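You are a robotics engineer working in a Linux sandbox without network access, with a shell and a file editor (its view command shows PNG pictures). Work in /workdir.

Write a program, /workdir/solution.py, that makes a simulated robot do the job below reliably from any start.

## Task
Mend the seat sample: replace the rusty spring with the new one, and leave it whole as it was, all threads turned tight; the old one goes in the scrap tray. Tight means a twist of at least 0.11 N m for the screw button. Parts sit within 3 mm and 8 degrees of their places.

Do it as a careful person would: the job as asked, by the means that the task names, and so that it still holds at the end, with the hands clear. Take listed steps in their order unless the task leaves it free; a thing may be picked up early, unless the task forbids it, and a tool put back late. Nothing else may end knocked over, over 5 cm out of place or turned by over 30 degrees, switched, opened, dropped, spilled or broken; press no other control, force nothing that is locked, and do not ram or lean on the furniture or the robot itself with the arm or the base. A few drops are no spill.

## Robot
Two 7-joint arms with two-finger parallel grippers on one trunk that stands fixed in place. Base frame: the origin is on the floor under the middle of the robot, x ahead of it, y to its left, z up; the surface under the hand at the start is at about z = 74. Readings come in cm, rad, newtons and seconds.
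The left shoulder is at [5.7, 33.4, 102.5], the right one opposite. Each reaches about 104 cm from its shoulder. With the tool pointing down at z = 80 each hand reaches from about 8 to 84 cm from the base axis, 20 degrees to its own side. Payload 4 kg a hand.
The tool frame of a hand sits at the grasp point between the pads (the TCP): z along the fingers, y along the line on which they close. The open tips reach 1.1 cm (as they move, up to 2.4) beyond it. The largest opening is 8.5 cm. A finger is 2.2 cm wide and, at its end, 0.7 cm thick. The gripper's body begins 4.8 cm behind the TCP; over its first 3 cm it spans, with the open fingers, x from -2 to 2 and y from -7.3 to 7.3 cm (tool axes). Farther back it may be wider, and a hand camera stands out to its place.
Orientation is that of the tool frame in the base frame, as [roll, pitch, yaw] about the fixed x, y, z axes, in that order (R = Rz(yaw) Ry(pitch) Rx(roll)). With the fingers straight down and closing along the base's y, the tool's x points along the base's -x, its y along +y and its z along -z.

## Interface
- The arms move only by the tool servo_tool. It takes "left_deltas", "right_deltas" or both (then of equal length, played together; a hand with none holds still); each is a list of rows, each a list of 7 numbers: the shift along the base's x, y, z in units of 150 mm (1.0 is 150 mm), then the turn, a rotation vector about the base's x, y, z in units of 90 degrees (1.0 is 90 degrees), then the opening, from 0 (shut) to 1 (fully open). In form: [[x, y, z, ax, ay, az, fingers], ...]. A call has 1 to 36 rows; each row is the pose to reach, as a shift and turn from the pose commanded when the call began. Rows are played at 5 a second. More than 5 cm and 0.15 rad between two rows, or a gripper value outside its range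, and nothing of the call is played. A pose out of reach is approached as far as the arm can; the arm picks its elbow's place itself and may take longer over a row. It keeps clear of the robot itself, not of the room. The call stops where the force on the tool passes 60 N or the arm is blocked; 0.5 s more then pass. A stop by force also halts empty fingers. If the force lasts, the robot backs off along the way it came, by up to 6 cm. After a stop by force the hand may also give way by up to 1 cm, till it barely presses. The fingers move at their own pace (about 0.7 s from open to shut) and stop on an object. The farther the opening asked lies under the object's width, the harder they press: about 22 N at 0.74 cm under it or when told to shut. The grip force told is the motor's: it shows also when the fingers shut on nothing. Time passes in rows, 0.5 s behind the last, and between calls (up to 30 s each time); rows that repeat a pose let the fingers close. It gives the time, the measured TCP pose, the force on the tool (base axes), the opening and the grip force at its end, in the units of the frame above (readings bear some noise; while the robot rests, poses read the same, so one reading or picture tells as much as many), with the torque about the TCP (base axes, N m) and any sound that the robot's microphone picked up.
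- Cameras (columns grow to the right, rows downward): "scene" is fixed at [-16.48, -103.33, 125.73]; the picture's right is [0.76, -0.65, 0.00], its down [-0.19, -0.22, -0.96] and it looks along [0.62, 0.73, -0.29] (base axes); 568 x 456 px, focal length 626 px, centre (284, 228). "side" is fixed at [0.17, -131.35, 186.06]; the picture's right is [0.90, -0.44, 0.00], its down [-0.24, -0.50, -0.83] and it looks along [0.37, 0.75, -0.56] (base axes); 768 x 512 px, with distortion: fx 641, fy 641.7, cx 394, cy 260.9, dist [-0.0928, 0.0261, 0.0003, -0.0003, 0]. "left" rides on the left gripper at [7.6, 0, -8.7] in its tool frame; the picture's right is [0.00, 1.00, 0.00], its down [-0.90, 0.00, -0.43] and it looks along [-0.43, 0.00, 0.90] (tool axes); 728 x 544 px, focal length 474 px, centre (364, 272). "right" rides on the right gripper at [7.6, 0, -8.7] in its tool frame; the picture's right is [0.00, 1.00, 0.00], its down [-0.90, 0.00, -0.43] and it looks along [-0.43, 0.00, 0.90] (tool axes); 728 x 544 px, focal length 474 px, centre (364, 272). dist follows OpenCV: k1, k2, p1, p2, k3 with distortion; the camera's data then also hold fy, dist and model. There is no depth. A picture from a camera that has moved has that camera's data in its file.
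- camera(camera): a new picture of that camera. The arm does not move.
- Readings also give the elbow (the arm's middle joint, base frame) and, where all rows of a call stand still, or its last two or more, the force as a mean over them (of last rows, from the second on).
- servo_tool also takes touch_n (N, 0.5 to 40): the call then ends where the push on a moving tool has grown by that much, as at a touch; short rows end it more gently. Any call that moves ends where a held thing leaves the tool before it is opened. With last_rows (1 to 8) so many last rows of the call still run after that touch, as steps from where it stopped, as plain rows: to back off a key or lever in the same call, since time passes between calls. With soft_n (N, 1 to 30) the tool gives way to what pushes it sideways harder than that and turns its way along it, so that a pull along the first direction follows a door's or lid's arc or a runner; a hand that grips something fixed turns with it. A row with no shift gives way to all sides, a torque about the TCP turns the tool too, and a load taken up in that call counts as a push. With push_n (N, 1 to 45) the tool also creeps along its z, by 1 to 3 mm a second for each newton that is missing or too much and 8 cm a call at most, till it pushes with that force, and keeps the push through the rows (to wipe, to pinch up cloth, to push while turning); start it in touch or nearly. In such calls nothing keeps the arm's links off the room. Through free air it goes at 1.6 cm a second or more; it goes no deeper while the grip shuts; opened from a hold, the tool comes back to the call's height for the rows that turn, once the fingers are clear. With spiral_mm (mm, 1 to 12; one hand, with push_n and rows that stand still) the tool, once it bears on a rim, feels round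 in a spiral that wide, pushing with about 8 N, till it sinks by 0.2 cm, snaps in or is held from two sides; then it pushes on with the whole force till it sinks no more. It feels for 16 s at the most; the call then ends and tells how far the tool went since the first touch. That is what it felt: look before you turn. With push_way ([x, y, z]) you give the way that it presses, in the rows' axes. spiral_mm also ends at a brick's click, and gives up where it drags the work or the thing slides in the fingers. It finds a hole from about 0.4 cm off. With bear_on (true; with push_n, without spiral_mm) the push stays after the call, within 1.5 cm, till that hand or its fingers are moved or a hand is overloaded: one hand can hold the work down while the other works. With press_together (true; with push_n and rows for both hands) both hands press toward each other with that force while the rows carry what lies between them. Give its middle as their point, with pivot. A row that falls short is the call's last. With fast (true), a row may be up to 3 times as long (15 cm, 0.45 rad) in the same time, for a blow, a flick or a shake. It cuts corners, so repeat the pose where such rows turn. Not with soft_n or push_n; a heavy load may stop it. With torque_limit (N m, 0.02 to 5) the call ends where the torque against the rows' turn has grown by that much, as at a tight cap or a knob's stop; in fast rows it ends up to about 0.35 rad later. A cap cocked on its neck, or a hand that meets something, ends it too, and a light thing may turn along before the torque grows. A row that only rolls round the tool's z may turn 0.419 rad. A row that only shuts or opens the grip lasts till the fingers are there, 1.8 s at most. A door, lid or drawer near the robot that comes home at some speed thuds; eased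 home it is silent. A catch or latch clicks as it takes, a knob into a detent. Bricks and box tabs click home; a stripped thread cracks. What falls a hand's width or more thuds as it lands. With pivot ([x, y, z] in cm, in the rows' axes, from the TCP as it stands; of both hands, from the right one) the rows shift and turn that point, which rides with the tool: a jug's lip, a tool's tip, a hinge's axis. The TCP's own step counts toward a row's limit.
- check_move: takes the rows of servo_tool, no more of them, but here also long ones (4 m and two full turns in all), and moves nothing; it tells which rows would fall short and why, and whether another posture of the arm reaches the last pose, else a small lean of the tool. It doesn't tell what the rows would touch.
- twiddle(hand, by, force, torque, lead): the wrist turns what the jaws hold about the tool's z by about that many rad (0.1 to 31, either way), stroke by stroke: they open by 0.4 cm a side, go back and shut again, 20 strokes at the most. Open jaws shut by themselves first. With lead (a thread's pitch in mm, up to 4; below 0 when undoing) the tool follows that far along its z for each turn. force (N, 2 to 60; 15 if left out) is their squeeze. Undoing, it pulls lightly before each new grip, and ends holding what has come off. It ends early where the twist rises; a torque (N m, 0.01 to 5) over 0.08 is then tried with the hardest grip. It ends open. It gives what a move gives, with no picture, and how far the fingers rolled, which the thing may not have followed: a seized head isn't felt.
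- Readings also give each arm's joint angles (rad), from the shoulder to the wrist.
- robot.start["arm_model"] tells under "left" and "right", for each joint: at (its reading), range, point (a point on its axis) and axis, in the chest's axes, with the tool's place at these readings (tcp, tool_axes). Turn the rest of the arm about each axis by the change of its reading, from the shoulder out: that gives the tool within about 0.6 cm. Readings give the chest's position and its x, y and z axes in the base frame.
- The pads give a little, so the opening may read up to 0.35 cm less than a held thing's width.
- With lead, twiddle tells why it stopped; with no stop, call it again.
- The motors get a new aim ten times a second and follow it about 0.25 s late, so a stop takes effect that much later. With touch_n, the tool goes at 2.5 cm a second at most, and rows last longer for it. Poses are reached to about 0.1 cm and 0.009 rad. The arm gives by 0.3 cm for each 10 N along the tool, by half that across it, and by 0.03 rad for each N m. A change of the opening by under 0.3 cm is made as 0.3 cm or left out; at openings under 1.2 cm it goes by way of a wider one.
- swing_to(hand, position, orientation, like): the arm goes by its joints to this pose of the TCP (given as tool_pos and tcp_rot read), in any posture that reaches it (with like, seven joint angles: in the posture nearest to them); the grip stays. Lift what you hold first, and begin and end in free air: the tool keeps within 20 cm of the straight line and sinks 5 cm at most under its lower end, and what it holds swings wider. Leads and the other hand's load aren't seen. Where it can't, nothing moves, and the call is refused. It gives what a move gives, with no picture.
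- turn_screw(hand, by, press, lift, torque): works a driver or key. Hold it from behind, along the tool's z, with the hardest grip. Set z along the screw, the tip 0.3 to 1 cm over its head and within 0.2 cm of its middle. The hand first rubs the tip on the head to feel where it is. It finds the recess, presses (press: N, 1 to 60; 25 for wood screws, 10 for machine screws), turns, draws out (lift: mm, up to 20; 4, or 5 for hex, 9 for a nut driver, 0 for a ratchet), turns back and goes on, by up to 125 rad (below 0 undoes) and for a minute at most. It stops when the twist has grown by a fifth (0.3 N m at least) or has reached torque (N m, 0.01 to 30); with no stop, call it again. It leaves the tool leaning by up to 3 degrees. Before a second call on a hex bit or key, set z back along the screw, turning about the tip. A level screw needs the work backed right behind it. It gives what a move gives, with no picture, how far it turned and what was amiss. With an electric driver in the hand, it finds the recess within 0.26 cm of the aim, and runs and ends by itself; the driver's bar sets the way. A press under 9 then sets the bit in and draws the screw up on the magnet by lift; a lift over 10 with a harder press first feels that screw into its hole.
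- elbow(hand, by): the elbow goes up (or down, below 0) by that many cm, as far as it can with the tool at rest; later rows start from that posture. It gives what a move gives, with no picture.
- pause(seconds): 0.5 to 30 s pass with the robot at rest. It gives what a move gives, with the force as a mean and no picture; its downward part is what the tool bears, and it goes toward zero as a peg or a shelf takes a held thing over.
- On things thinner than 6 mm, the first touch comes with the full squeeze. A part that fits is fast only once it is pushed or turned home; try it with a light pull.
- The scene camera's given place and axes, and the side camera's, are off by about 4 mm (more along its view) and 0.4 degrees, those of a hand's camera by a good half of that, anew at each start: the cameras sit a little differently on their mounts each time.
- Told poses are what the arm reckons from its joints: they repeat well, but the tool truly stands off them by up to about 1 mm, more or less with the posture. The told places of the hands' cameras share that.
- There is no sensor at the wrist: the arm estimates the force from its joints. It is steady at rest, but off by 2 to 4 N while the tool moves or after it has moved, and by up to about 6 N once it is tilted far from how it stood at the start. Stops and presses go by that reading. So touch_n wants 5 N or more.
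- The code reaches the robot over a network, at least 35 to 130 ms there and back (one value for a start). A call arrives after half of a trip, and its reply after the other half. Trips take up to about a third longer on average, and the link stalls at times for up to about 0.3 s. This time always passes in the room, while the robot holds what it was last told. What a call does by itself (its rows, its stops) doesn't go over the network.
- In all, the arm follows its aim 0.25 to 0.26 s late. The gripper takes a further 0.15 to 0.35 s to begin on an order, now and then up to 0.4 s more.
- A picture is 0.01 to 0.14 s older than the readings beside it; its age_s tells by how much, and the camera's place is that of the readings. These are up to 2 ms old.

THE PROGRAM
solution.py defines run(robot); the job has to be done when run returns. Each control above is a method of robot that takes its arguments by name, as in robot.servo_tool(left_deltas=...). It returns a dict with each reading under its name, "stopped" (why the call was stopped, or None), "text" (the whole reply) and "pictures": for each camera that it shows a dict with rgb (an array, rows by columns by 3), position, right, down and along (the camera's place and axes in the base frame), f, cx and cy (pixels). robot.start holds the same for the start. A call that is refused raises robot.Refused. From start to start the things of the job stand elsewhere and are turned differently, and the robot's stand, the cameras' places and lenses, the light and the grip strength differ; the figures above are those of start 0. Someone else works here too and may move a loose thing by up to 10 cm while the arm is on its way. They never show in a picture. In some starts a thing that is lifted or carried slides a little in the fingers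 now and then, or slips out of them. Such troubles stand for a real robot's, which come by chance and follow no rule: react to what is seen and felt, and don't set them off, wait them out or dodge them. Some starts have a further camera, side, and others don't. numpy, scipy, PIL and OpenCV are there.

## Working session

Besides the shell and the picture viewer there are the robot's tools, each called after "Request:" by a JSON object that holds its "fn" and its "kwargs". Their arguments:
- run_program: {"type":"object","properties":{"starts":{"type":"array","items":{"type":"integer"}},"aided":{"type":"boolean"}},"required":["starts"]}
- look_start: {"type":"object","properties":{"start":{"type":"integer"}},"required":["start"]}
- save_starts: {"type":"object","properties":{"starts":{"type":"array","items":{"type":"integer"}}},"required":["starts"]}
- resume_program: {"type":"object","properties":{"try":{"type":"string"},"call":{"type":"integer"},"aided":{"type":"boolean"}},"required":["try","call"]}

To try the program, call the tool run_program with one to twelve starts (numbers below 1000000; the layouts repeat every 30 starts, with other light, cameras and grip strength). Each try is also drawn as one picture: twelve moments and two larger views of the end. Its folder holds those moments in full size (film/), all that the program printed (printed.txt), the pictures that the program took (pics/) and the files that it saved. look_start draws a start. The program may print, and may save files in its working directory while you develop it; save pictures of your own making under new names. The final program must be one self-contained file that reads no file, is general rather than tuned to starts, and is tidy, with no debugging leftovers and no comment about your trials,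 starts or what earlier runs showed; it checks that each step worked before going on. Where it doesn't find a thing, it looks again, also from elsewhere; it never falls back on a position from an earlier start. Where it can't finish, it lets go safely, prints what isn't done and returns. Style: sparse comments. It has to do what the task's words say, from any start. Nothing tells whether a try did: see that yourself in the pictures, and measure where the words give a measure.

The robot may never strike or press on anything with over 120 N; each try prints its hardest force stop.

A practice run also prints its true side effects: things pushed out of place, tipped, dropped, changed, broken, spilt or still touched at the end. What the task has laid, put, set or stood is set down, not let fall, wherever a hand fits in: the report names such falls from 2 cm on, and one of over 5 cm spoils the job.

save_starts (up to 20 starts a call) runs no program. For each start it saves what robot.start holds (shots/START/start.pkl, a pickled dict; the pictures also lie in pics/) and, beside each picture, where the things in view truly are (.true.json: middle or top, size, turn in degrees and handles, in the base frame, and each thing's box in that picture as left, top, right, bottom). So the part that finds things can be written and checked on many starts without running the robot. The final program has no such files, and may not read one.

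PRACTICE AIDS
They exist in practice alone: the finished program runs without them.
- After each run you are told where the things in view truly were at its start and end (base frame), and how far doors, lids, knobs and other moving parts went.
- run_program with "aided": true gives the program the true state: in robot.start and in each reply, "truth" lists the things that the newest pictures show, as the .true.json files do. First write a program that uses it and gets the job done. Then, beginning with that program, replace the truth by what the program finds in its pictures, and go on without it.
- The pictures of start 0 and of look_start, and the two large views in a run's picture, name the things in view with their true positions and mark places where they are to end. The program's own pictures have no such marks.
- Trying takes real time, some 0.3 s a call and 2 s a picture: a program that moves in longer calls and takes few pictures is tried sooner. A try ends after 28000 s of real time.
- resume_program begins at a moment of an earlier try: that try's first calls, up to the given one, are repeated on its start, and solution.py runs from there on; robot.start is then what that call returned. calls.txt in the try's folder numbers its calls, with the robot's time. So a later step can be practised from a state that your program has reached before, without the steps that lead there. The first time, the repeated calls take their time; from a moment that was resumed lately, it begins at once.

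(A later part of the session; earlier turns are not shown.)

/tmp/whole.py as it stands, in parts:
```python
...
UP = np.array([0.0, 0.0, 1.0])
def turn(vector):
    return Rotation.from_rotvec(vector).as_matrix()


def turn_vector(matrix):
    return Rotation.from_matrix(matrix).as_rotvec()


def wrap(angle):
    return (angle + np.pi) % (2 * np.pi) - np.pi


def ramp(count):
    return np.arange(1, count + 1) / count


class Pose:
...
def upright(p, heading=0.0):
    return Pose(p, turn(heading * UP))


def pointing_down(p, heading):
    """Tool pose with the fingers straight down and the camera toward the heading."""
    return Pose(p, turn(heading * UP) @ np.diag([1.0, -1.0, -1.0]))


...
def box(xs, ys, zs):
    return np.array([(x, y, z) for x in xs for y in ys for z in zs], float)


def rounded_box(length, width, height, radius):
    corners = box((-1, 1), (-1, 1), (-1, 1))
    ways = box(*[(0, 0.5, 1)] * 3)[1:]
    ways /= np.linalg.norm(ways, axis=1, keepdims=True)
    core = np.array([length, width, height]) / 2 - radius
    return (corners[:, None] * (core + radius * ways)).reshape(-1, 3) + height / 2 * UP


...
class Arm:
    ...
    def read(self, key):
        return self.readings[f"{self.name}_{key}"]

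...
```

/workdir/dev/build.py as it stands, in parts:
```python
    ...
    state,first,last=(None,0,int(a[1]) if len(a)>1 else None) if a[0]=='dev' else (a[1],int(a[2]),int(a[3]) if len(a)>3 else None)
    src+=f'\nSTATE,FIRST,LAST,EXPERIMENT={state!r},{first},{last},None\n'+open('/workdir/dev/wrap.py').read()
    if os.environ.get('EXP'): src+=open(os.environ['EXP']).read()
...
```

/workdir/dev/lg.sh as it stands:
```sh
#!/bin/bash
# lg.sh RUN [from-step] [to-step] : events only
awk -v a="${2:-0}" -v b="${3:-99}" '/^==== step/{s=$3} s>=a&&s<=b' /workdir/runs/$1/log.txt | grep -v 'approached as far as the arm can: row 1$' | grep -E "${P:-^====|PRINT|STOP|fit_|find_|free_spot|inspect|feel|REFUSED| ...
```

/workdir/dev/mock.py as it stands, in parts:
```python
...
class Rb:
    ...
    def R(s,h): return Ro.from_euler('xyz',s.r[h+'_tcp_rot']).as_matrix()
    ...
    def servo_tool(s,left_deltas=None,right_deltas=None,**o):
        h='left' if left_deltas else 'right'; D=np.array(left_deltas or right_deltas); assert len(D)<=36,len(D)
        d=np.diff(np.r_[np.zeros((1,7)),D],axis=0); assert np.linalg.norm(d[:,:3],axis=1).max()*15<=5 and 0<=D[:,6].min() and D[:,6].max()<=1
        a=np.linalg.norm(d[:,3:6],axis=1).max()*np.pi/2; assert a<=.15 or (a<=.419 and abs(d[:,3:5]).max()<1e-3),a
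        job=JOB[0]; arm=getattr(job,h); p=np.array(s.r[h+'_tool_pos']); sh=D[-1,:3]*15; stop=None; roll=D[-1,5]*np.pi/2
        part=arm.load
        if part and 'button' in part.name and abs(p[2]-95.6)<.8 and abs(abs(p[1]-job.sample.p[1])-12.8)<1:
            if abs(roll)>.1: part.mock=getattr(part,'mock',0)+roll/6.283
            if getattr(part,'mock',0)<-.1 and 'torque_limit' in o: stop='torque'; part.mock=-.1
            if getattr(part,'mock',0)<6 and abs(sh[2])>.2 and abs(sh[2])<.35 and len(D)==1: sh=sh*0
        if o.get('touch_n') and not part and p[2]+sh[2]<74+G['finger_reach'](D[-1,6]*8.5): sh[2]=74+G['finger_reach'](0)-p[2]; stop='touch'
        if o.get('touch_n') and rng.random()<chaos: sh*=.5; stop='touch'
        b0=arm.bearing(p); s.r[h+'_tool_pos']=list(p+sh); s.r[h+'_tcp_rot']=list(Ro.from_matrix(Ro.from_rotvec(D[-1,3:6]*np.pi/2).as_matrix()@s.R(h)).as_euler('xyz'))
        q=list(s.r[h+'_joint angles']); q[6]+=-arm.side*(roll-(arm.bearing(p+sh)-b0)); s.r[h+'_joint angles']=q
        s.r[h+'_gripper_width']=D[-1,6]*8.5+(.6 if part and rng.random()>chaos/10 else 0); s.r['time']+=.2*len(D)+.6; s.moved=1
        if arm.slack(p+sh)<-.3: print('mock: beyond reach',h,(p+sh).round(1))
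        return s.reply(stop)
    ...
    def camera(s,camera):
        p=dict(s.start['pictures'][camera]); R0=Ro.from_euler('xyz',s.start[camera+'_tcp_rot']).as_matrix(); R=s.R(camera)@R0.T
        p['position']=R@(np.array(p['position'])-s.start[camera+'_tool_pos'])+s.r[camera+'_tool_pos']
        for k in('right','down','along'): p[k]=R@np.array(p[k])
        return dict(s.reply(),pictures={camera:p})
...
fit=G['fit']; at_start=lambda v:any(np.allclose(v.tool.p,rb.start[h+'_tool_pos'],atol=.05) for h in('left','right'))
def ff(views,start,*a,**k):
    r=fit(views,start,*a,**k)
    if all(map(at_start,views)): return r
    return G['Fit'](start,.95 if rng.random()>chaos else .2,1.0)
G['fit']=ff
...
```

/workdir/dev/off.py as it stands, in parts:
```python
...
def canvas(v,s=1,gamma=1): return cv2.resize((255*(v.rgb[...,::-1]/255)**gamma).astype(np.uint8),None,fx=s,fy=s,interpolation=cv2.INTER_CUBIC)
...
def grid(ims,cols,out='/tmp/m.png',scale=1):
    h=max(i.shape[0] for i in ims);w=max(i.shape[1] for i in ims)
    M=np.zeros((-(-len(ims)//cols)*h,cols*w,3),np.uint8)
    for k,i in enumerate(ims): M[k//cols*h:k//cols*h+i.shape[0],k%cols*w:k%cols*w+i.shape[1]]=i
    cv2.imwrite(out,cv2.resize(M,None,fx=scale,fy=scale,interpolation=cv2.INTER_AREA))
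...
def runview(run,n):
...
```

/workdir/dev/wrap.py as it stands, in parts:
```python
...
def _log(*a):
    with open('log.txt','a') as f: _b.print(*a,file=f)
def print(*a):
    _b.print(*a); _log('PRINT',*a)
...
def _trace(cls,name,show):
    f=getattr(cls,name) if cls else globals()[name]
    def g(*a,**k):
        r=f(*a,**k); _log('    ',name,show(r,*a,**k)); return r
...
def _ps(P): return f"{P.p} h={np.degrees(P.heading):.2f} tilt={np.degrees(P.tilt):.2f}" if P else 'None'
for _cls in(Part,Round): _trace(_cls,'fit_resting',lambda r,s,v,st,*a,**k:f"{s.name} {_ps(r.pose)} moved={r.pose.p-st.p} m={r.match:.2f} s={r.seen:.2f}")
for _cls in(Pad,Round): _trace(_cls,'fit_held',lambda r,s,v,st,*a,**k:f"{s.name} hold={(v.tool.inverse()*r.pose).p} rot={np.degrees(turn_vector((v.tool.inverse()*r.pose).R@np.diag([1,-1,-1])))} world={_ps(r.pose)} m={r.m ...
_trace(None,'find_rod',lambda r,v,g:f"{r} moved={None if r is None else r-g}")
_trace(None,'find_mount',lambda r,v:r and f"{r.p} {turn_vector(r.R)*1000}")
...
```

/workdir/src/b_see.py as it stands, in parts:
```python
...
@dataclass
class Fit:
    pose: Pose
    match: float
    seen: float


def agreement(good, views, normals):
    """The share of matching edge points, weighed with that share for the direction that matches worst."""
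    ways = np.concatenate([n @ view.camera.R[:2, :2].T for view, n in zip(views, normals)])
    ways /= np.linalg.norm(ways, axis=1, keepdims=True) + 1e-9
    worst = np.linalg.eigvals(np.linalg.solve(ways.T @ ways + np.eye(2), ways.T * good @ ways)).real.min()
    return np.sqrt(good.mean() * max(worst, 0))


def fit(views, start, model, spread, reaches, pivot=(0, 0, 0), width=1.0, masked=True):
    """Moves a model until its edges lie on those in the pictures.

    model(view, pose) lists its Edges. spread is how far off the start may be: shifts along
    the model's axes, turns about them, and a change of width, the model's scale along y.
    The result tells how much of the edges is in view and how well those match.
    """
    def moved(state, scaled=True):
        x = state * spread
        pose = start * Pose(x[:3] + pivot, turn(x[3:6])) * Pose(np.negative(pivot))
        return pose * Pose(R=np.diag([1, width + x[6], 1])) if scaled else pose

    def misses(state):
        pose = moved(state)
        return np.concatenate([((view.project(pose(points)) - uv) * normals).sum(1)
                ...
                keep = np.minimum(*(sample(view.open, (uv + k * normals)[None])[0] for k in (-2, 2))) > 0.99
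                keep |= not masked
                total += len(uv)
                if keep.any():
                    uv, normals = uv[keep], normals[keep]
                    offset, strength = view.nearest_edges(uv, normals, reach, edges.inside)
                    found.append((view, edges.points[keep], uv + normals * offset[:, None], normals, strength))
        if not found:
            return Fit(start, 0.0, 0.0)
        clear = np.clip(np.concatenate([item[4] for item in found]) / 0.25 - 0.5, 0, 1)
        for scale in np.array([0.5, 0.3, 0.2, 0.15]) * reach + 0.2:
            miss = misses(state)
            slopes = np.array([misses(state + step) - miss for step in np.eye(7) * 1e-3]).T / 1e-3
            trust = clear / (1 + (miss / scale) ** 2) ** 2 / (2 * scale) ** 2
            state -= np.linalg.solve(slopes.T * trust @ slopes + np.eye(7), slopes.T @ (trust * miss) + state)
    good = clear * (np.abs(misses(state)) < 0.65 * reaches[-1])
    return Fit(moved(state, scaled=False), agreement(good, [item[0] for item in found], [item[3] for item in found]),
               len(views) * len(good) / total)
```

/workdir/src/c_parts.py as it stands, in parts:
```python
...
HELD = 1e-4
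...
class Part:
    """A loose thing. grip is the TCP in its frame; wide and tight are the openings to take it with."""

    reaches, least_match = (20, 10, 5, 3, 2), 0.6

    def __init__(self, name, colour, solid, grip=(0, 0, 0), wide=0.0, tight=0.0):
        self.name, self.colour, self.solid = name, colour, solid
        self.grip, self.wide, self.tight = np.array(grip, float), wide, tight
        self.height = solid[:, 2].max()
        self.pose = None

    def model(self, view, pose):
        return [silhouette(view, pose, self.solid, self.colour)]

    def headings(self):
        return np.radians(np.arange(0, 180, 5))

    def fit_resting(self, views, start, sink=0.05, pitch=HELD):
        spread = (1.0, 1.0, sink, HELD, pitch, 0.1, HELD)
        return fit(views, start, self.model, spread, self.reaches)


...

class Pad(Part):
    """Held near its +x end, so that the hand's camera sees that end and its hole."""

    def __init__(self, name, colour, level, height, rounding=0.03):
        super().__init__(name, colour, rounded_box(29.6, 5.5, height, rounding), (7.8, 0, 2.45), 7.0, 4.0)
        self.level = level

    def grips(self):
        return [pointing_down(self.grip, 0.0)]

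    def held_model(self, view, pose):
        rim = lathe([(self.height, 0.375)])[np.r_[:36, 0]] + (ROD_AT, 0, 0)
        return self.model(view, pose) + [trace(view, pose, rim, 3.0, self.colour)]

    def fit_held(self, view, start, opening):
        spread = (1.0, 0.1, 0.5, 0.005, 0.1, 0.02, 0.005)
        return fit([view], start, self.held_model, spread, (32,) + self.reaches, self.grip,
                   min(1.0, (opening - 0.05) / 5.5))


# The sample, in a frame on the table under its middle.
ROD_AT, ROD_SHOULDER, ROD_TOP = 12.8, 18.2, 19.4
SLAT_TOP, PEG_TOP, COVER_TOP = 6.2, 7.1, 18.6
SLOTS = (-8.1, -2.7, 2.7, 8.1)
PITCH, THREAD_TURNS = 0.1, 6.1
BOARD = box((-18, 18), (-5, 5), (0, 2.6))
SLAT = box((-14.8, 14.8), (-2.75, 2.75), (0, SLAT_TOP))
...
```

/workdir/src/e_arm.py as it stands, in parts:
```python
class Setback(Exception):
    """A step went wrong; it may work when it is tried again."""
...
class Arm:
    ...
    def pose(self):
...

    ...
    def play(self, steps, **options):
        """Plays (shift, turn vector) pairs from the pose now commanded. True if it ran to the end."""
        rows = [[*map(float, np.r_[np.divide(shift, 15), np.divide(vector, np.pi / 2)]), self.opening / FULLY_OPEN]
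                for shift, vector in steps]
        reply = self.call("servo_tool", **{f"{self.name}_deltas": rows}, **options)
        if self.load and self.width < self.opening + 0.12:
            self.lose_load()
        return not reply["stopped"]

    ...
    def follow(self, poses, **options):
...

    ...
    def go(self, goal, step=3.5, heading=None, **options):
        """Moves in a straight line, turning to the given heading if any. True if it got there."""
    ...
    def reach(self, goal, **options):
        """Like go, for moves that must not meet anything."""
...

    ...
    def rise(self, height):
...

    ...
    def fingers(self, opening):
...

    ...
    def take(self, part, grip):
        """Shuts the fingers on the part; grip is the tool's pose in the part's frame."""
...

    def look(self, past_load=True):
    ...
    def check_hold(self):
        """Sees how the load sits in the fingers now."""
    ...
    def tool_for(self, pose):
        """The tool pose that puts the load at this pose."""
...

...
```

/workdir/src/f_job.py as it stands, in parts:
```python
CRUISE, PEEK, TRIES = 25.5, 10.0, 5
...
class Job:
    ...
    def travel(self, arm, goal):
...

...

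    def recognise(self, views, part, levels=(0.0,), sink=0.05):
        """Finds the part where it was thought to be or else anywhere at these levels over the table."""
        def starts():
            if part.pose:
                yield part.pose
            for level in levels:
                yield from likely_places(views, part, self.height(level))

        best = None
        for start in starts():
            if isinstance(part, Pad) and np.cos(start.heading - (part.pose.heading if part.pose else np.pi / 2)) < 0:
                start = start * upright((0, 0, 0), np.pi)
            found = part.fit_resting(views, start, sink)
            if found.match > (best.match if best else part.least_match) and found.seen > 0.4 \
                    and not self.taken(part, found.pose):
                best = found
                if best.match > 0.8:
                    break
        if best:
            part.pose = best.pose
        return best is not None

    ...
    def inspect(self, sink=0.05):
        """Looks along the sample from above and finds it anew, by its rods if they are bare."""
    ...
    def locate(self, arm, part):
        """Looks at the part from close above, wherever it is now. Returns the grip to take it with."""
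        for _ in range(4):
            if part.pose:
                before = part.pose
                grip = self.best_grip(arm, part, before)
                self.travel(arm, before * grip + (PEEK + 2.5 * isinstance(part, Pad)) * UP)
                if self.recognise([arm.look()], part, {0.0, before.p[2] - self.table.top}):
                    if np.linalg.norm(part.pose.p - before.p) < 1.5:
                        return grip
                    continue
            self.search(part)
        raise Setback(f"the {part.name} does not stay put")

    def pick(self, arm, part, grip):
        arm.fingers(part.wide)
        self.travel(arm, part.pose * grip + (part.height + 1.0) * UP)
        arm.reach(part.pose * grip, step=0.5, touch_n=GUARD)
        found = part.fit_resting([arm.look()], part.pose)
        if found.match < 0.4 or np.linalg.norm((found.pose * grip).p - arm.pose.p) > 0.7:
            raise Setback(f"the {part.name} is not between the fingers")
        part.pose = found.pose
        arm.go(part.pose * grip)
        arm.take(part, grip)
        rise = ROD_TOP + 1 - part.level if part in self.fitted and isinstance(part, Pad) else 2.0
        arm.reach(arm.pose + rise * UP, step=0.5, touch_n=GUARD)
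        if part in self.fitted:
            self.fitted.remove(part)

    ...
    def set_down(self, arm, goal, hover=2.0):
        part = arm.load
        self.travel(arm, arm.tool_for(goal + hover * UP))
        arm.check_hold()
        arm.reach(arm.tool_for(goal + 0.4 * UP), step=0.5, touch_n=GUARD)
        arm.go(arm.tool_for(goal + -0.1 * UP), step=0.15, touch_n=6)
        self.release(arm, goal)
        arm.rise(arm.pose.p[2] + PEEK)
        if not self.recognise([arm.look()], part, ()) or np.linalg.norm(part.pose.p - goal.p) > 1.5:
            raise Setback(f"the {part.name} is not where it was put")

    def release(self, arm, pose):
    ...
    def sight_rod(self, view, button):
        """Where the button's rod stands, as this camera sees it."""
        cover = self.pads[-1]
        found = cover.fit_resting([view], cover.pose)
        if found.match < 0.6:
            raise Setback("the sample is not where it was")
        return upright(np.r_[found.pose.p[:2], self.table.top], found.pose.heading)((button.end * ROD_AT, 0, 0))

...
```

```bash
cd /workdir; P='^====|o=4.0.*n=36|n=36|fit_held|STOP|PRINT|d=\[0. 0. [02].\] a=\[0. 0. 0.\] o=4.0|T .*pad|find_rod' W=185 dev/lg.sh 015_start20 9 12 | sed 's/a=\[[-0. ]*\]//; s/h=1.5.*el=[0-9]*//; s/{.touch_n.: [0-9.]*}//; s/     fit_held//; s/world=//'; P='o=4.0' W=185 dev/lg.sh 015_start10 4 4 | sed 's/.*w=/w=/' | tr '\n' ' '
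```

```text
==== step 9 put back the felt pad at call 320
#330[570|762] l n=1 d=[0. 0. 0.]  o=4.0  -> [72.06 13.76 81.59]  F=[0.1, -0.2, 2.8] Tz=-0.11 w=4.37 gf=17.7 
#331[571|764] l n=5 d=[0. 0. 2.]  o=4.0  -> [72.03 13.72 83.51]  F=[-0.3, 0.1, -3.1] Tz=-0.27 w=4.37 gf=17.6 
     T felt pad (60.5, 8.5, 96.0) -90.0 0 95.3
     T firm foam pad (72.0, 5.9, 78.3) -90.0 0 77.4
 felt pad hold=[-7.93  0.08  2.49] rot=[ 0.01 -0.36 -0.6 ] [60.47  8.64 95.29] h=90.38 tilt=0.41 m=0.88 s=0.45
#340[589|791] l n=36 d=[-0.05  0.02 -1.45] a=[ 0.02 -0.   -0.  ] o=4.0  -> [60.44 16.61 93.81]  F=[0.1, -2.4, 2.7] Tz=0.2 w=4.37 gf=18.3 
     T felt pad (60.4, 8.6, 92.8) -90.0 6 90.7
 felt pad hold=[-7.88  0.05  1.92] rot=[-0.01 -4.78 -0.21] [60.42  8.74 91.85] h=89.70 tilt=4.50 m=0.77 s=0.42
#345[601|812] l n=36 d=[ 0.06  0.05 -1.8 ] a=[-0.01  0.   -0.  ] o=4.0  -> [60.45 16.5  93.33]  F=[0.2, -0.8, -1.9] Tz=0.01 w=4.37 gf=17.4 
     T felt pad (60.5, 8.6, 91.3) -90.0 2 90.3
 felt pad hold=[-7.85  0.08  2.2 ] rot=[-0.02 -2.34 -0.24] [60.47  8.83 90.58] h=89.85 tilt=1.72 m=0.83 s=0.43
     T felt pad (60.5, 8.6, 86.8) -90.0 0 86.2
     find_rod [60.45 21.55 73.95] moved=[ 0.03 -0.07 -0.  ]
     find_rod [60.43 -4.14 73.95] moved=[ 0.   -0.16 -0.  ]
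==== step 10 put back the firm foam pad at call 353
#362[622|835] l n=1 d=[0. 0. 0.]  o=4.0  -> [72.12 13.8  79.87]  F=[-2.1, 3.4, 1.3] Tz=-0.27 w=4.25 gf=8.5 
#363[624|837] l n=5 d=[0. 0. 2.]  o=4.0  -> [72.1  13.77 81.64]  F=[-0.6, 2.8, -1.3] Tz=-0.07 w=4.19 gf=8.8 
     T firm foam pad (60.5, 8.5, 96.2) -90.0 0 95.3
 firm foam pad hold=[-7.72  0.02  2.58] rot=[0.03 0.04 0.05] [60.45  8.73 95.19] h=89.84 tilt=0.30 m=0.92 s=0.42
#372[639|861] l n=36 d=[-0.04 -0.01 -1.27] a=[ 0.01  0.   -0.  ] o=4.0  -> [60.45 16.46 94.64]  F=[-0.1, 1.9, 3.5] Tz=0.12 w=4.19 gf=8.4 STOP
     T firm foam pad (60.5, 8.5, 93.1) -90.0 0 92.2
 firm foam pad hold=[-7.77 -0.02  2.48] rot=[ 0.05 -0.15  0.06] [60.44  8.7  92.12] h=89.95 tilt=0.16 m=0.93 s=0.42
#377[650|882] l n=36 d=[-0.02 -0.01 -1.28]  o=4.0  -> [60.49 16.47 94.23]  F=[-3.4, 2.9, 7.0] Tz=-0.04 w=4.15 gf=7.4 
     T firm foam pad (60.5, 8.5, 92.6) -90.0 2 91.1
 firm foam pad hold=[-7.74 -0.03  2.71] rot=[0.1  2.3  0.17] [60.48  8.72 91.54] h=89.91 tilt=2.21 m=0.90 s=0.43
#382[662|907] l n=36 d=[-0.03 -0.03 -1.5 ] a=[ 0.02 -0.    0.  ] o=4.0  -> [60.44 16.55 93.62]  F=[-0.6, -0.6, 1.1] Tz=-0.07 w=5.49 gf=42.5 
     T firm foam pad (60.5, 8.5, 91.7) -90.0 5 89.5
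 firm foam pad hold=[-7.67 -0.01  3.21] rot=[0.18 7.38 0.13] [60.49  8.76 90.69] h=90.27 tilt=5.27 m=0.91 s=0.48
#387[673|927] l n=36 d=[ 0.02 -0.03 -1.3 ]  o=4.0  -> [60.42 16.75 93.38]  F=[-0.8, 1.5, -1.0] Tz=0.03 w=5.49 gf=42.9 
     T firm foam pad (60.4, 8.5, 92.3) -90.0 1 91.3
 firm foam pad hold=[-7.69 -0.04  3.17] rot=[0.24 7.33 0.08] [60.42  8.72 91.23] h=90.11 tilt=0.07 m=0.89 s=0.48
     T firm foam pad (60.5, 8.6, 88.3) -90.0 0 87.4
     find_rod [60.49 21.46 73.95] moved=[ 0.06 -0.05 -0.  ]
     find_rod [60.43 -4.18 73.95] moved=[-0.11 -0.09  0.  ]
==== step 11 put back the soft foam pad at call 395
#404[692|945] l n=1 d=[0. 0. 0.]  o=4.0  -> [72.11 13.82 78.14]  F=[1.2, 0.8, 0.3] Tz=-0.15 w=4.19 gf=7.8 
#405[693|947] l n=5 d=[0. 0. 2.]  o=4.0  -> [72.15 13.87 80.04]  F=[-0.2, 0.2, -1.7] Tz=-0.19 w=4.19 gf=7.2 
     T soft foam pad (60.4, 8.4, 96.1) -90.0 1 95.1
 soft foam pad hold=[-7.86  0.04  2.47] rot=[-0.    0.32 -0.14] [60.41  8.57 95.23] h=89.92 tilt=0.67 m=0.89 s=0.42
#414[711|972] l n=36 d=[-0.01 -0.02 -1.25] a=[-0.01 -0.   -0.  ] o=4.0  -> [60.5  16.53 94.26]  F=[-3.3, -0.2, 9.4] Tz=0.19 w=4.25 gf=9.0 
     T soft foam pad (60.5, 8.4, 93.0) -90.0 1 92.2
 soft foam pad hold=[-7.87 -0.04  2.54] rot=[0.06 1.36 0.07] [60.46  8.63 91.82] h=89.84 tilt=0.72 m=0.93 s=0.43
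#419[723|993] l n=36 d=[ 0.01 -0.02 -1.26] a=[ 0.01 -0.   -0.  ] o=4.0  -> [60.48 16.53 94.16]  F=[-3.9, 2.1, 7.8] Tz=0.1 w=4.19 gf=8.1 
     T soft foam pad (60.5, 8.4, 93.0) -90.0 0 92.2
 soft foam pad hold=[-7.89 -0.05  2.37] rot=[0.12 1.8  0.3 ] [60.44  8.59 91.95] h=89.77 tilt=0.60 m=0.88 s=0.42
#424[734|1016] l n=36 d=[ 0.02 -0.06 -1.24]  o=4.0  -> [60.47 16.61 93.56]  F=[-2.1, 0.4, 3.1] Tz=-0.03 w=4.19 gf=7.1 
     T soft foam pad (60.5, 8.5, 92.7) -90.0 2 91.5
 soft foam pad hold=[-7.83 -0.1   2.13] rot=[0.12 0.89 0.44] [60.42  8.72 91.66] h=89.87 tilt=0.80 m=0.89 s=0.41
#429[745|1035] l n=36 d=[ 0.   -0.01 -1.35] a=[-0.01  0.    0.  ] o=4.0  -> [60.53 16.52 93.25]  F=[-1.9, 2.0, 0.1] Tz=-0.28 w=5.49 gf=43.0 
     T soft foam pad (60.6, 8.5, 92.6) -90.0 2 91.2
 soft foam pad hold=[-7.86 -0.1   1.8 ] rot=[ 0.22 -0.6   0.38] [60.48  8.64 91.58] h=89.98 tilt=1.55 m=0.88 s=0.42
PRINT Trying to put back the soft foam pad: the soft foam pad does not go onto the rods
     T soft foam pad (47.2, 11.9, 76.6) -89.0 2 75.3
 soft foam pad hold=[-7.9   0.04  2.1 ] rot=[ 0.24  1.41 -0.01] [47.18 12.06 75.64] h=90.43 tilt=2.04 m=0.89 s=0.43
     T soft foam pad (47.0, 11.9, 74.8) -91.0 0 74.0
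#448[766|1054] l n=1 d=[0. 0. 0.]  o=4.0  -> [47.06 19.85 76.31]  F=[-1.6, 1.7, 1.2] Tz=-0.03 w=4.25 gf=7.7 
#449[768|1056] l n=5 d=[0. 0. 2.]  o=4.0  -> [47.  19.8 78.2]  F=[-1.8, 0.9, -2.0] Tz=-0.17 w=4.19 gf=8.0 
     T soft foam pad (60.4, 8.4, 96.0) -90.0 2 94.6
 soft foam pad hold=[-7.91 -0.01  2.76] rot=[-0.    1.99 -0.21] [60.38  8.6  95.08] h=89.83 tilt=2.12 m=0.86 s=0.43
#457[785|1082] l n=36 d=[ 0.01  0.03 -1.34]  o=4.0  -> [60.5  16.59 94.35]  F=[-2.0, 2.2, 7.9] Tz=0.0 w=4.19 gf=8.8 
     T soft foam pad (60.5, 8.5, 93.0) -90.0 0 92.2
 soft foam pad hold=[-7.81 -0.    2.69] rot=[ 0.03  2.84 -0.14] [60.45  8.68 91.96] h=89.76 tilt=0.61 m=0.89 s=0.43
#462[796|1105] l n=36 d=[-0.   -0.03 -1.27]  o=4.0  -> [60.47 16.59 94.  ]  F=[-2.7, 3.8, 5.9] Tz=-0.22 w=4.15 gf=6.3 
     T soft foam pad (60.5, 8.5, 92.9) -90.0 1 91.9
 soft foam pad hold=[-7.81 -0.01  2.42] rot=[0.02 3.19 0.13] [60.48  8.67 91.95] h=89.95 tilt=0.53 m=0.90 s=0.42
#467[808|1127] l n=36 d=[-0.   -0.02 -1.32] a=[ 0.01 -0.01 -0.  ] o=4.0  -> [60.45 16.64 93.25]  F=[-1.3, 3.9, 0.1] Tz=-0.13 w=5.49 gf=43.1 
     T soft foam pad (60.5, 8.5, 91.9) -90.0 4 90.0
 soft foam pad hold=[-7.77 -0.    2.77] rot=[-0.01  7.15  0.01] [60.44  8.72 90.92] h=89.89 tilt=3.94 m=0.88 s=0.47
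#472[820|1146] l n=36 d=[-0.08  0.03 -1.25]  o=4.0  -> [60.44 16.71 92.98]  F=[0.1, -0.2, -1.3] Tz=-0.19 w=5.49 gf=42.6 
     T soft foam pad (60.5, 8.5, 92.2) -90.0 0 91.3
 soft foam pad hold=[-7.74 -0.02  2.69] rot=[-0.04  7.23  0.06] [60.47  8.69 91.28] h=90.33 tilt=0.16 m=0.85 s=0.47
     T soft foam pad (60.5, 8.4, 90.0) -90.0 0 89.2
     find_rod [60.48 21.52 73.95] moved=[-0.02  0.09 -0.  ]
     find_rod [60.55 -4.16 73.95] moved=[ 0.09  0.01 -0.  ]
==== step 12 put back the cover pad at call 480
#489[840|1169] l n=1 d=[0. 0. 0.]  o=4.0  -> [72.21 13.84 76.41]  F=[-1.5, 0.6, 1.0] Tz=0.02 w=5.52 gf=42.6 
#490[841|1170] l n=5 d=[0. 0. 2.]  o=4.0  -> [72.14 13.82 78.32]  F=[-0.4, 0.2, -1.4] Tz=-0.2 w=5.52 gf=42.9 
     T cover pad (60.7, 8.4, 96.3) -89.0 0 95.3
 cover pad hold=[-7.89  0.12  2.57] rot=[ 0.1  -0.2  -0.34] [60.72  8.64 95.31] h=90.93 tilt=0.53 m=0.94 s=0.46
#499[858|1192] l n=36 d=[ 0.02 -0.01 -1.23] a=[ 0.   -0.01  0.  ] o=4.0  -> [60.44 16.57 93.89]  F=[-0.2, 0.9, 1.0] Tz=-0.17 w=5.52 gf=42.7 
     T cover pad (60.5, 8.5, 92.3) -90.0 1 91.3
 cover pad hold=[-7.84  0.01  2.47] rot=[ 0.18 -0.35 -0.4 ] [60.47  8.76 91.35] h=90.41 tilt=0.22 m=0.95 s=0.46
     T cover pad (60.6, 8.6, 91.7) -90.0 0 90.8
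     find_rod [60.51 21.49 73.95] moved=[-0.09 -0.07  0.  ]
     find_rod [60.49 -4.32 73.95] moved=[-0.08 -0.28  0.  ]
w=4.17 gf=4.9  w=5.54 gf=37.1  w=5.54 gf=36.8  w=5.54 gf=36.6  w=5.54 gf=37.0  w=5.54 gf=36.8  w=5.54 gf=36.8  
```

```bash
cd /workdir
P='free_spot|fit_held|T screw|PRINT' W=170 dev/lg.sh 015_start6 2 2 | head -24; grep -n 'pic left' runs/015_start6/log.txt | tail -7
```

```text
     free_spot left button [71.   43.   73.96] h=150.00 tilt=0.00 rel=[ 5.49 24.6   0.  ]
     T screw button (71.7, 42.8, 77.4) -79.0 34 75.5
     fit_held left button hold=[-0.96 -0.01  2.48] rot=[ 0.   -9.18  0.  ] world=[71.98 42.51 76.35] h=149.85 tilt=9.59 m=0.16 s=0.71
     fit_held left button hold=[-1.    0.02  2.55] rot=[-0.   -4.87 -0.  ] world=[72.03 42.51 76.27] h=149.87 tilt=5.28 m=0.18 s=0.73
     fit_held left button hold=[ 1.03 -0.02  2.7 ] rot=[ 0.    3.02 -0.  ] world=[70.26 43.5  76.11] h=149.90 tilt=2.62 m=0.11 s=0.73
     fit_held left button hold=[-1.25  0.03  2.71] rot=[-0. -0.  0.] world=[72.25 42.39 76.12] h=149.89 tilt=0.45 m=0.25 s=0.74
     fit_held left button hold=[ 1.51 -0.    2.68] rot=[ 0. -0. -0.] world=[69.85 43.76 76.13] h=149.89 tilt=0.45 m=0.05 s=0.81
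     fit_held left button hold=[-1.01 -0.01  2.53] rot=[  0.   -14.32  -0.  ] world=[72.03 42.49 76.3 ] h=149.83 tilt=14.73 m=0.18 s=0.73
     fit_held left button hold=[-1.09  0.01  2.61] rot=[ -0.   -14.32  -0.  ] world=[72.11 42.46 76.21] h=149.83 tilt=14.73 m=0.19 s=0.74
     fit_held left button hold=[-0.36  0.    2.37] rot=[ -0.   -14.32   0.  ] world=[71.47 42.82 76.46] h=149.83 tilt=14.73 m=0.07 s=0.69
     fit_held left button hold=[-1.53  0.02  3.  ] rot=[ -0.   -14.32  -0.  ] world=[72.5  42.25 75.83] h=149.83 tilt=14.73 m=0.29 s=0.79
     fit_held left button hold=[ 1.   -0.02  2.65] rot=[  0.   -14.32   0.  ] world=[70.28 43.48 76.16] h=149.83 tilt=14.73 m=0.11 s=0.73
     fit_held left button hold=[0.75 0.01 2.59] rot=[-0.   14.32  0.  ] world=[70.52 43.38 76.23] h=149.94 tilt=13.92 m=0.04 s=0.66
     fit_held left button hold=[-0.63  0.01  2.55] rot=[-0.   14.32  0.  ] world=[71.71 42.69 76.27] h=149.94 tilt=13.92 m=0.18 s=0.69
     fit_held left button hold=[1.2  0.01 2.52] rot=[-0.   14.32  0.  ] world=[70.13 43.61 76.3 ] h=149.94 tilt=13.92 m=0.04 s=0.72
     fit_held left button hold=[-0.76 -0.01  2.6 ] rot=[ 0.   14.32 -0.  ] world=[71.82 42.61 76.22] h=149.94 tilt=13.92 m=0.21 s=0.71
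     fit_held left button hold=[1.96 0.   2.54] rot=[-0.   14.32 -0.  ] world=[69.46 43.99 76.27] h=149.94 tilt=13.92 m=0.01 s=0.86
PRINT Trying to take off the left button: the left button does not sit right in the hand
     free_spot left button [71.   43.   73.96] h=150.00 tilt=0.00 rel=[ 5.49 24.6   0.  ]
     T screw button (71.5, 42.8, 77.2) -79.0 34 75.2
     fit_held left button hold=[-0.96 -0.03  2.63] rot=[ 0.   -4.44  0.  ] world=[71.81 42.43 75.9 ] h=149.87 tilt=4.73 m=0.32 s=0.72
     fit_held left button hold=[-0.95  0.01  2.5 ] rot=[-0.   -4.56  0.  ] world=[71.82 42.46 76.04] h=149.87 tilt=4.85 m=0.18 s=0.71
     fit_held left button hold=[ 0.84 -0.    2.68] rot=[ 0.  0. -0.] world=[70.26 43.35 75.84] h=149.89 tilt=0.35 m=0.05 s=0.70
     fit_held left button hold=[-1.35 -0.01  2.75] rot=[0. 0. 0.] world=[72.16 42.25 75.78] h=149.89 tilt=0.35 m=0.16 s=0.76
191:#113 pic left
298:#197 pic left
318:#199 pic left
338:#201 pic left
358:#203 pic left
378:#205 pic left
398:#207 pic left
```

```bash
cd /workdir; grep -v 'arm can: row 1$' runs/015_start6/log.txt | grep -B12 '#197 pic' | cut -c1-180| sed 's/q7=.*el=[0-9]*//'; cat > /tmp/a.py <<'E'
exec(open('/workdir/dev/off.py').read())
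ns=sorted(int(os.path.basename(f)[1:-4]) for f in glob.glob(f'/workdir/runs/015_start6/v*.pkl')); print(ns)
ims=[canvas(runview('015_start6',n)) for n in (ns[-9],197)]
grid(ims,2,scale=.8)
E
python3 /tmp/a.py
```

```text
#187[385|480] l n=1 d=[-0.01 -0.03 -0.01] a=[ 0. -0.  0.] o=4.6  -> [65.26 31.19 95.83] h=-2.82  F=[1.6, -1.3, 0.3] Tz=0.17 w=4.6 gf=0.0 
#188[386|482] l n=1 d=[0. 0. 0.] a=[0. 0. 0.] o=2.2  -> [65.26 31.2  95.84] h=-2.82  F=[2.1, -0.6, 0.3] Tz=0.15 w=3.12 gf=16.0 
#189[392|491] l n=14 d=[0. 0. 0.] a=[0.  0.  5.6] o=2.2  -> [65.29 31.23 95.85] h=2.77  F=[1.8, -2.3, 2.0] Tz=-0.01 w=3.12 gf=15.9 
#190[393|493] l n=1 d=[0.  0.  0.3] a=[0. 0. 0.] o=2.2  -> [65.24 31.21 96.1 ] h=2.77  F=[1.4, -1.2, 0.2] Tz=0.04 w=3.12 gf=16.1 
#191[393|494] l n=1 d=[-0.  -0.  -0.3] a=[0. 0. 0.] o=2.2  -> [65.26 31.25 95.87] h=2.77  F=[1.6, -0.8, 1.8] Tz=0.09 w=3.12 gf=15.8 
     tug False
#192[395|495] l n=5 d=[0. 0. 2.] a=[0. 0. 0.] o=2.2 {'touch_n': 12.0} -> [65.23 31.23 97.81] h=2.77  F=[2.0, -2.4, -1.8] Tz=0.23 w=3.12 gf=15.9 
     free_spot left button [71.   43.   73.96] h=150.00 tilt=0.00 rel=[ 5.49 24.6   0.  ]
#193[396|496] l n=1 d=[0.   0.   1.65] a=[0. 0. 0.] o=2.2  -> [65.23 31.21 99.53] h=2.77  F=[2.1, -0.6, -1.4] Tz=0.07 w=3.12 gf=16.6 
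#194[397|498] l n=4 d=[ 5.77 11.79 -0.07] a=[ 0.   -0.   -0.15] o=2.2  -> [70.98 42.96 99.34] h=2.62  F=[1.3, -1.4, 1.2] Tz=-0.06 w=3.12 gf=16.5 
#195[399|499] l elbow {'by': 30} -> [70.92 43.01 99.26] h=2.62  F=[2.1, -3.3, -0.5] Tz=0.11 w=3.12 gf=16.0 
#196[401|500] l n=6 d=[  0.08  -0.01 -20.65] a=[-0.   -0.01 -0.01] o=2.2  -> [71.14 43.   78.82] h=2.62  F=[2.4, -2.0, 0.6] Tz=-0.01 w=3.12 gf=16.3 
#197 pic left
[2, 3, 4, 5, 10, 19, 104, 110, 113, 197, 199, 201, 203, 205, 207]
```

View /tmp/m.png

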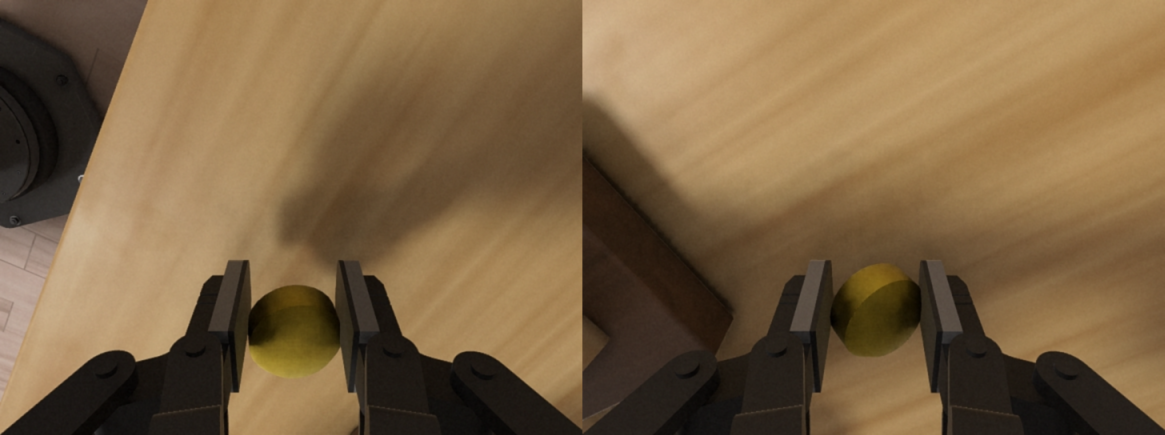

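```bash
cd /workdir; python3 - <<'E'
p='src/b_see.py'; s=open(p).read()
s=s.replace('''    match: float
    seen: float
''','''    match: float = 0.0
    sure: float = 0.0
    seen: float = 0.0
''')
s=s.replace("return Fit(start, 0.0, 0.0)","return Fit(start)")
s=s.replace('''    return Fit(moved(state, scaled=False), agreement(good, [item[0] for item in found], [item[3] for item in found]),
               len(views) * len(good) / total)
''','''    ways = np.concatenate([normals @ view.camera.R[:2, :2].T for view, _, _, normals, _ in found])
    ways /= np.linalg.norm(ways, axis=1, keepdims=True) + 1e-9
    worst = np.linalg.eigvals(np.linalg.solve(ways.T @ ways + np.eye(2), ways.T * good @ ways)).real.min()
    return Fit(moved(state, scaled=False), good.mean(), np.sqrt(good.mean() * max(worst, 0)),
               len(views) * len(good) / total)
''')
i=s.index("def agreement"); j=s.index("def fit(views")
s=s[:i]+s[j:]
s=s.replace('''class Fit:
''','''class Fit:
    """match is the share of the edges in view that were found; sure also needs them to fix every direction."""
''')
s=s.replace("    The result tells how much of the edges is in view and how well those match.\n","")
open(p,'w').write(s)

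p='src/c_parts.py'; s=open(p).read()
i=s.index("class Pad(Part)"); j=s.index("# The sample, in a frame")
s=s[:i]+'''class Pad(Part):
    """Held lightly by its middle: a hard squeeze narrows the holes, and a tilted pad wedges on the rods."""

    width, peek = 5.45, np.array([7.0, 0.0, 12.5])

    def __init__(self, name, colour, level, height, rounding=0.03):
        super().__init__(name, colour, rounded_box(29.6, self.width, height, rounding), (0, 0, 2.35), 7.0, 4.9)
        self.level = level

    def grips(self):
        return [pointing_down(self.grip, 0.0)]

    def fit_resting(self, views, start, sink=HELD, pitch=HELD):
        spread = (1.0, 1.0, sink, HELD, pitch, 0.1, 0.01 if sink == HELD else HELD)
        return fit(views, start, self.model, spread, self.reaches)

    def fit_between(self, view):
        return fit([view], self.pose, self.model, (HELD, 1.0, HELD, HELD, HELD, 0.1, 0.02), self.reaches)

    def fit_held(self, view, start, opening):
        spread = (HELD, 0.1, 0.5, 0.005, 0.1, 0.02, 0.002)
        return fit([view], start, self.model, spread, (32,) + self.reaches, self.grip,
                   min(1.0, (opening - 0.05) / self.width))


'''+s[j:]
s=s.replace('''    reaches, least_match = (20, 10, 5, 3, 2), 0.6
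''','''    reaches, least_match, peek = (20, 10, 5, 3, 2), 0.6, 10 * UP
''')
s=s.replace('''    def fit_resting(self, views, start, sink=0.05, pitch=HELD):
        spread = (1.0, 1.0, sink, HELD, pitch, 0.1, HELD)
        return fit(views, start, self.model, spread, self.reaches)
''','''    def fit_resting(self, views, start, sink=HELD, pitch=HELD):
        return fit(views, start, self.model, (1.0, 1.0, sink, HELD, pitch, 0.1, HELD), self.reaches)

    def fit_between(self, view):
        return self.fit_resting([view], self.pose)
''')
s=s.replace("sink=0.05","sink=HELD")
open(p,'w').write(s)

p='src/e_arm.py'; s=open(p).read()
s=s.replace("if self.load and self.width < self.opening + 0.12:","if self.load and self.read(\"gripper_force\") < 0.8:")
open(p,'w').write(s)

p='src/f_job.py'; s=open(p).read()
s=s.replace("sink=0.05","sink=HELD")
s=s.replace("if found.match > (best.match if best else part.least_match)","if found.sure > (best.sure if best else part.least_match)").replace("if best.match > 0.8:","if best.sure > 0.8:")
s=s.replace("self.travel(arm, before * grip + (PEEK + 2.5 * isinstance(part, Pad)) * UP)","self.travel(arm, before * (grip + part.peek))")
s=s.replace("found = part.fit_resting([arm.look()], part.pose)\n        if found.match < 0.4","found = part.fit_between(arm.look())\n        if found.match < 0.4")
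s=s.replace("        if found.match < 0.6:\n            raise Setback(\"the sample is not","        if found.sure < 0.5:\n            raise Setback(\"the sample is not")
s=s.replace("        arm.rise(arm.pose.p[2] + PEEK)\n","        arm.rise(arm.pose.p[2] + PEEK)\n        if isinstance(part, Pad):\n            arm.reach(goal * (part.grips()[0] + part.peek))\n")
open(p,'w').write(s)
p='dev/wrap.py'; s=open(p).read()
s=s.replace("for _cls in(Part,Round): _trace(_cls,'fit_resting'","for _cls in(Part,Round,Pad): _trace(_cls,'fit_resting'").replace("m={r.match:.2f} s={r.seen:.2f}\")\nfor","m={r.match:.2f}/{r.sure:.2f} s={r.seen:.2f}\")\nfor")
s=s.replace("_trace(None,'find_rod'","_trace(Pad,'fit_between',lambda r,s,v:f\"{s.name} {_ps(r.pose)} moved={r.pose.p-s.pose.p} m={r.match:.2f}\")\n_trace(None,'find_rod'")
open(p,'w').write(s)
E
sed -i "s/return G\['Fit'\](start,.95 if rng.random()>chaos else .2,1.0)/m=.95 if rng.random()>chaos else .2; return G['Fit'](start,m,m,1.0)/; s/s.moved=1/s.r[h+'_gripper_force']=10*(s.r[h+'_gripper_width']>D[-1,6]*8.5+.1)/" dev/mock.py
cat > dev/x1.py <<'E'

def EXPERIMENT(job):
    arm=job.left; rng=np.random.default_rng(1)
    def chk(tag):
        arm.check_hold(); P=arm.pose*arm.hold; H=P(box((ROD_AT,-ROD_AT),(0,),(0,)))
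        t=[t for t in arm.readings['truth'] if t['name']==pad.name][0]
        _log('X',tag,f"holes z {H[:,2]} inhand z {arm.hold.p[2]:.2f} rot {np.degrees(turn_vector(arm.hold.R@np.diag([1,-1,-1])))[1:]} w={arm.width} gf={arm.read('gripper_force')} Fz={arm.read('force')[2]} | true {t['centre']} foot {t['foot_top_z'][0]} tilt {t['tilt']}")
        return H[:,2]-job.table.top
    def search(S,z0,z1,tilt,size):
        poses=[]
        for k,t in enumerate(ramp(36)):
            a=size*min(1,8*(1-t)+.0)
            poses.append(arm.tool_for(S*Pose((a*.1*np.sin(k*.43),a*.1*np.sin(k*1.26),z0+(z1-z0)*t),turn((0,tilt,0))@turn((0,0,a*.004*np.sin(k*.77))))))
        arm.follow(poses)
    for pad in job.pads[::-1]:
        _log('X ---',pad.name); job.inspect(); grip=pad.grips()[0]; S=job.sample
        arm.fingers(pad.wide); job.travel(arm,pad.pose*grip+(pad.height+1)*UP); arm.reach(pad.pose*grip,step=.5)
        pad.pose=pad.fit_between(arm.look()).pose; arm.go(pad.pose*grip); arm.take(pad,grip); chk('gripped')
        for trial,(err,tilt) in enumerate([((0,0,0),0),((.1,.08,0),0),((-.1,.05,.005),.02),((.1,-.08,-.005),.02)][:2 if pad is job.pads[-1] else 4]):
            arm.go(arm.tool_for(S+(ROD_TOP+.8)*UP),step=.4,touch_n=8); chk('lifted')
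            E=S*upright((err[0],err[1],0),err[2]); lead=tilt*ROD_AT
            arm.go(arm.tool_for(E*Pose((0,0,ROD_TOP+.4+lead),turn((0,tilt,0)))))
            arm.go(arm.tool_for(E*Pose((0,0,ROD_SHOULDER+.2+lead),turn((0,tilt,0)))),step=.3); chk(f'on tips {err} {tilt}')
            for k in range(3):
                search(E,ROD_SHOULDER+.15+(lead if k==0 else 0),ROD_SHOULDER-.45-(lead if k==0 else 0),tilt if k==0 else 0,1+.4*k); z=chk(f'search {k}')
                if z.max()<ROD_SHOULDER-.25: break
            else: continue
            arm.go(arm.tool_for(S+(pad.level+.3)*UP),step=.4,touch_n=8); chk('down')
        arm.go(arm.tool_for(S+(ROD_TOP+.8)*UP),step=.4,touch_n=8); chk('lifted')
        job.fitted.remove(pad); job.set_down(arm,job.stack+(COVER_TOP-pad.level-pad.height)*UP)
E
EXP=dev/x1.py python3 dev/build.py resume 015_start0 3; sed -n 180,183p runs/015_start0/calls.txt
```

```text
==== step 3 take off the cover pad at call 182
1368 lines
180 363.6 s servo_tool
181 365.5 s servo_tool
182 365.6 s camera
183 367.6 s servo_tool
```

Request:
{"fn": "resume_program", "kwargs": {"try": "015_start0", "call": 182, "aided": true}}

```text
start 0: the program ran to its end; ended at 469 s after 70 calls; force stops 0; side effects: seat soft is still touched; picture: runs/016_start0/film.png
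truly, at the start (base frame, cm): frame block middle [60.5, 21.3, 77.9], turned -90.0 degrees; frame block middle [60.5, -4.3, 77.9], turned -90.0 degrees; seat slat middle [60.5, 8.5, 80.1], turned -90.0 degrees; spring middle [60.5, 16.6, 83.2], turned -90.0 degrees; spring middle [58.0, 32.7, 77.0], turned 35.0 degrees; spring middle [60.5, 5.8, 83.2], turned -90.0 degrees; spring middle [60.5, 0.4, 83.2], turned -90.0 degrees; edge foam block middle [60.5, 21.3, 83.2], turned -90.0 degrees; edge foam block middle [60.5, -4.3, 83.2], turned -90.0 degrees; felt pad middle [60.5, 8.5, 86.8], turned -90.0 degrees; firm foam pad middle [60.5, 8.5, 88.3], turned -90.0 degrees; soft foam pad middle [60.5, 8.5, 90.0], turned -90.0 degrees; cover pad middle [60.5, 8.5, 91.7], turned -90.0 degrees; screw button middle [60.5, 21.3, 93.4], turned -90.0 degrees; screw button middle [60.5, -4.3, 93.4], turned -90.0 degrees; rusty spring middle [60.5, 11.2, 83.2], turned -90.0 degrees
truly, at the end (base frame, cm): frame block middle [60.5, 21.3, 77.9], turned -90.0 degrees; frame block middle [60.5, -4.3, 77.9], turned -90.0 degrees; seat slat middle [60.5, 8.5, 80.1], turned -90.0 degrees; spring middle [60.5, 16.6, 83.2], turned -90.0 degrees; spring middle [58.0, 32.7, 77.0], turned 35.0 degrees; spring middle [60.5, 5.8, 83.2], turned -90.0 degrees; spring middle [60.5, 0.4, 83.2], turned -90.0 degrees; edge foam block middle [60.5, 21.3, 83.2], turned -90.0 degrees; edge foam block middle [60.5, -4.3, 83.2], turned -90.0 degrees; felt pad middle [60.5, 8.5, 86.8], turned -90.0 degrees; firm foam pad middle [60.5, 8.5, 88.3], turned -90.0 degrees; soft foam pad middle [60.4, 8.5, 93.0], turned -90.0 degrees; cover pad middle [46.9, 8.9, 74.9], turned -90.0 degrees; screw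 button middle [60.9, -17.0, 74.9], turned -42.0 degrees; rusty spring middle [60.5, 11.2, 83.2], turned -90.0 degrees; scrap tray top [48.5, -18.5, 74.4], turned -90.0 degrees
^^^^^^^^^^^^^^^^^^^^^^^^^^^
  File "solution.py", line 1351, in search
    arm.follow(poses)
    ~~~~~~~~~~^^^^^^^
  File "solution.py", line 598, in follow
    return self.play([(pose.p - now.p, turn_vector(pose.R @ now.R.T)) for pose in poses], **options)
           ~~~~~~~~~^^^^^^^^^^^^^^^^^^^^^^^^^^^^^^^^^^^^^^^^^^^^^^^^^^^^^^^^^^^^^^^^^^^^^^^^^^^^^^^^
  File "solution.py", line 589, in play
    self.lose_load()
    ~~~~~~~~~~~~~~^^
  File "solution.py", line 594, in lose_load
    raise Setback(f"the {part.name} is not in the hand")
<run_path>.Setback: the soft foam pad is not in the hand
```

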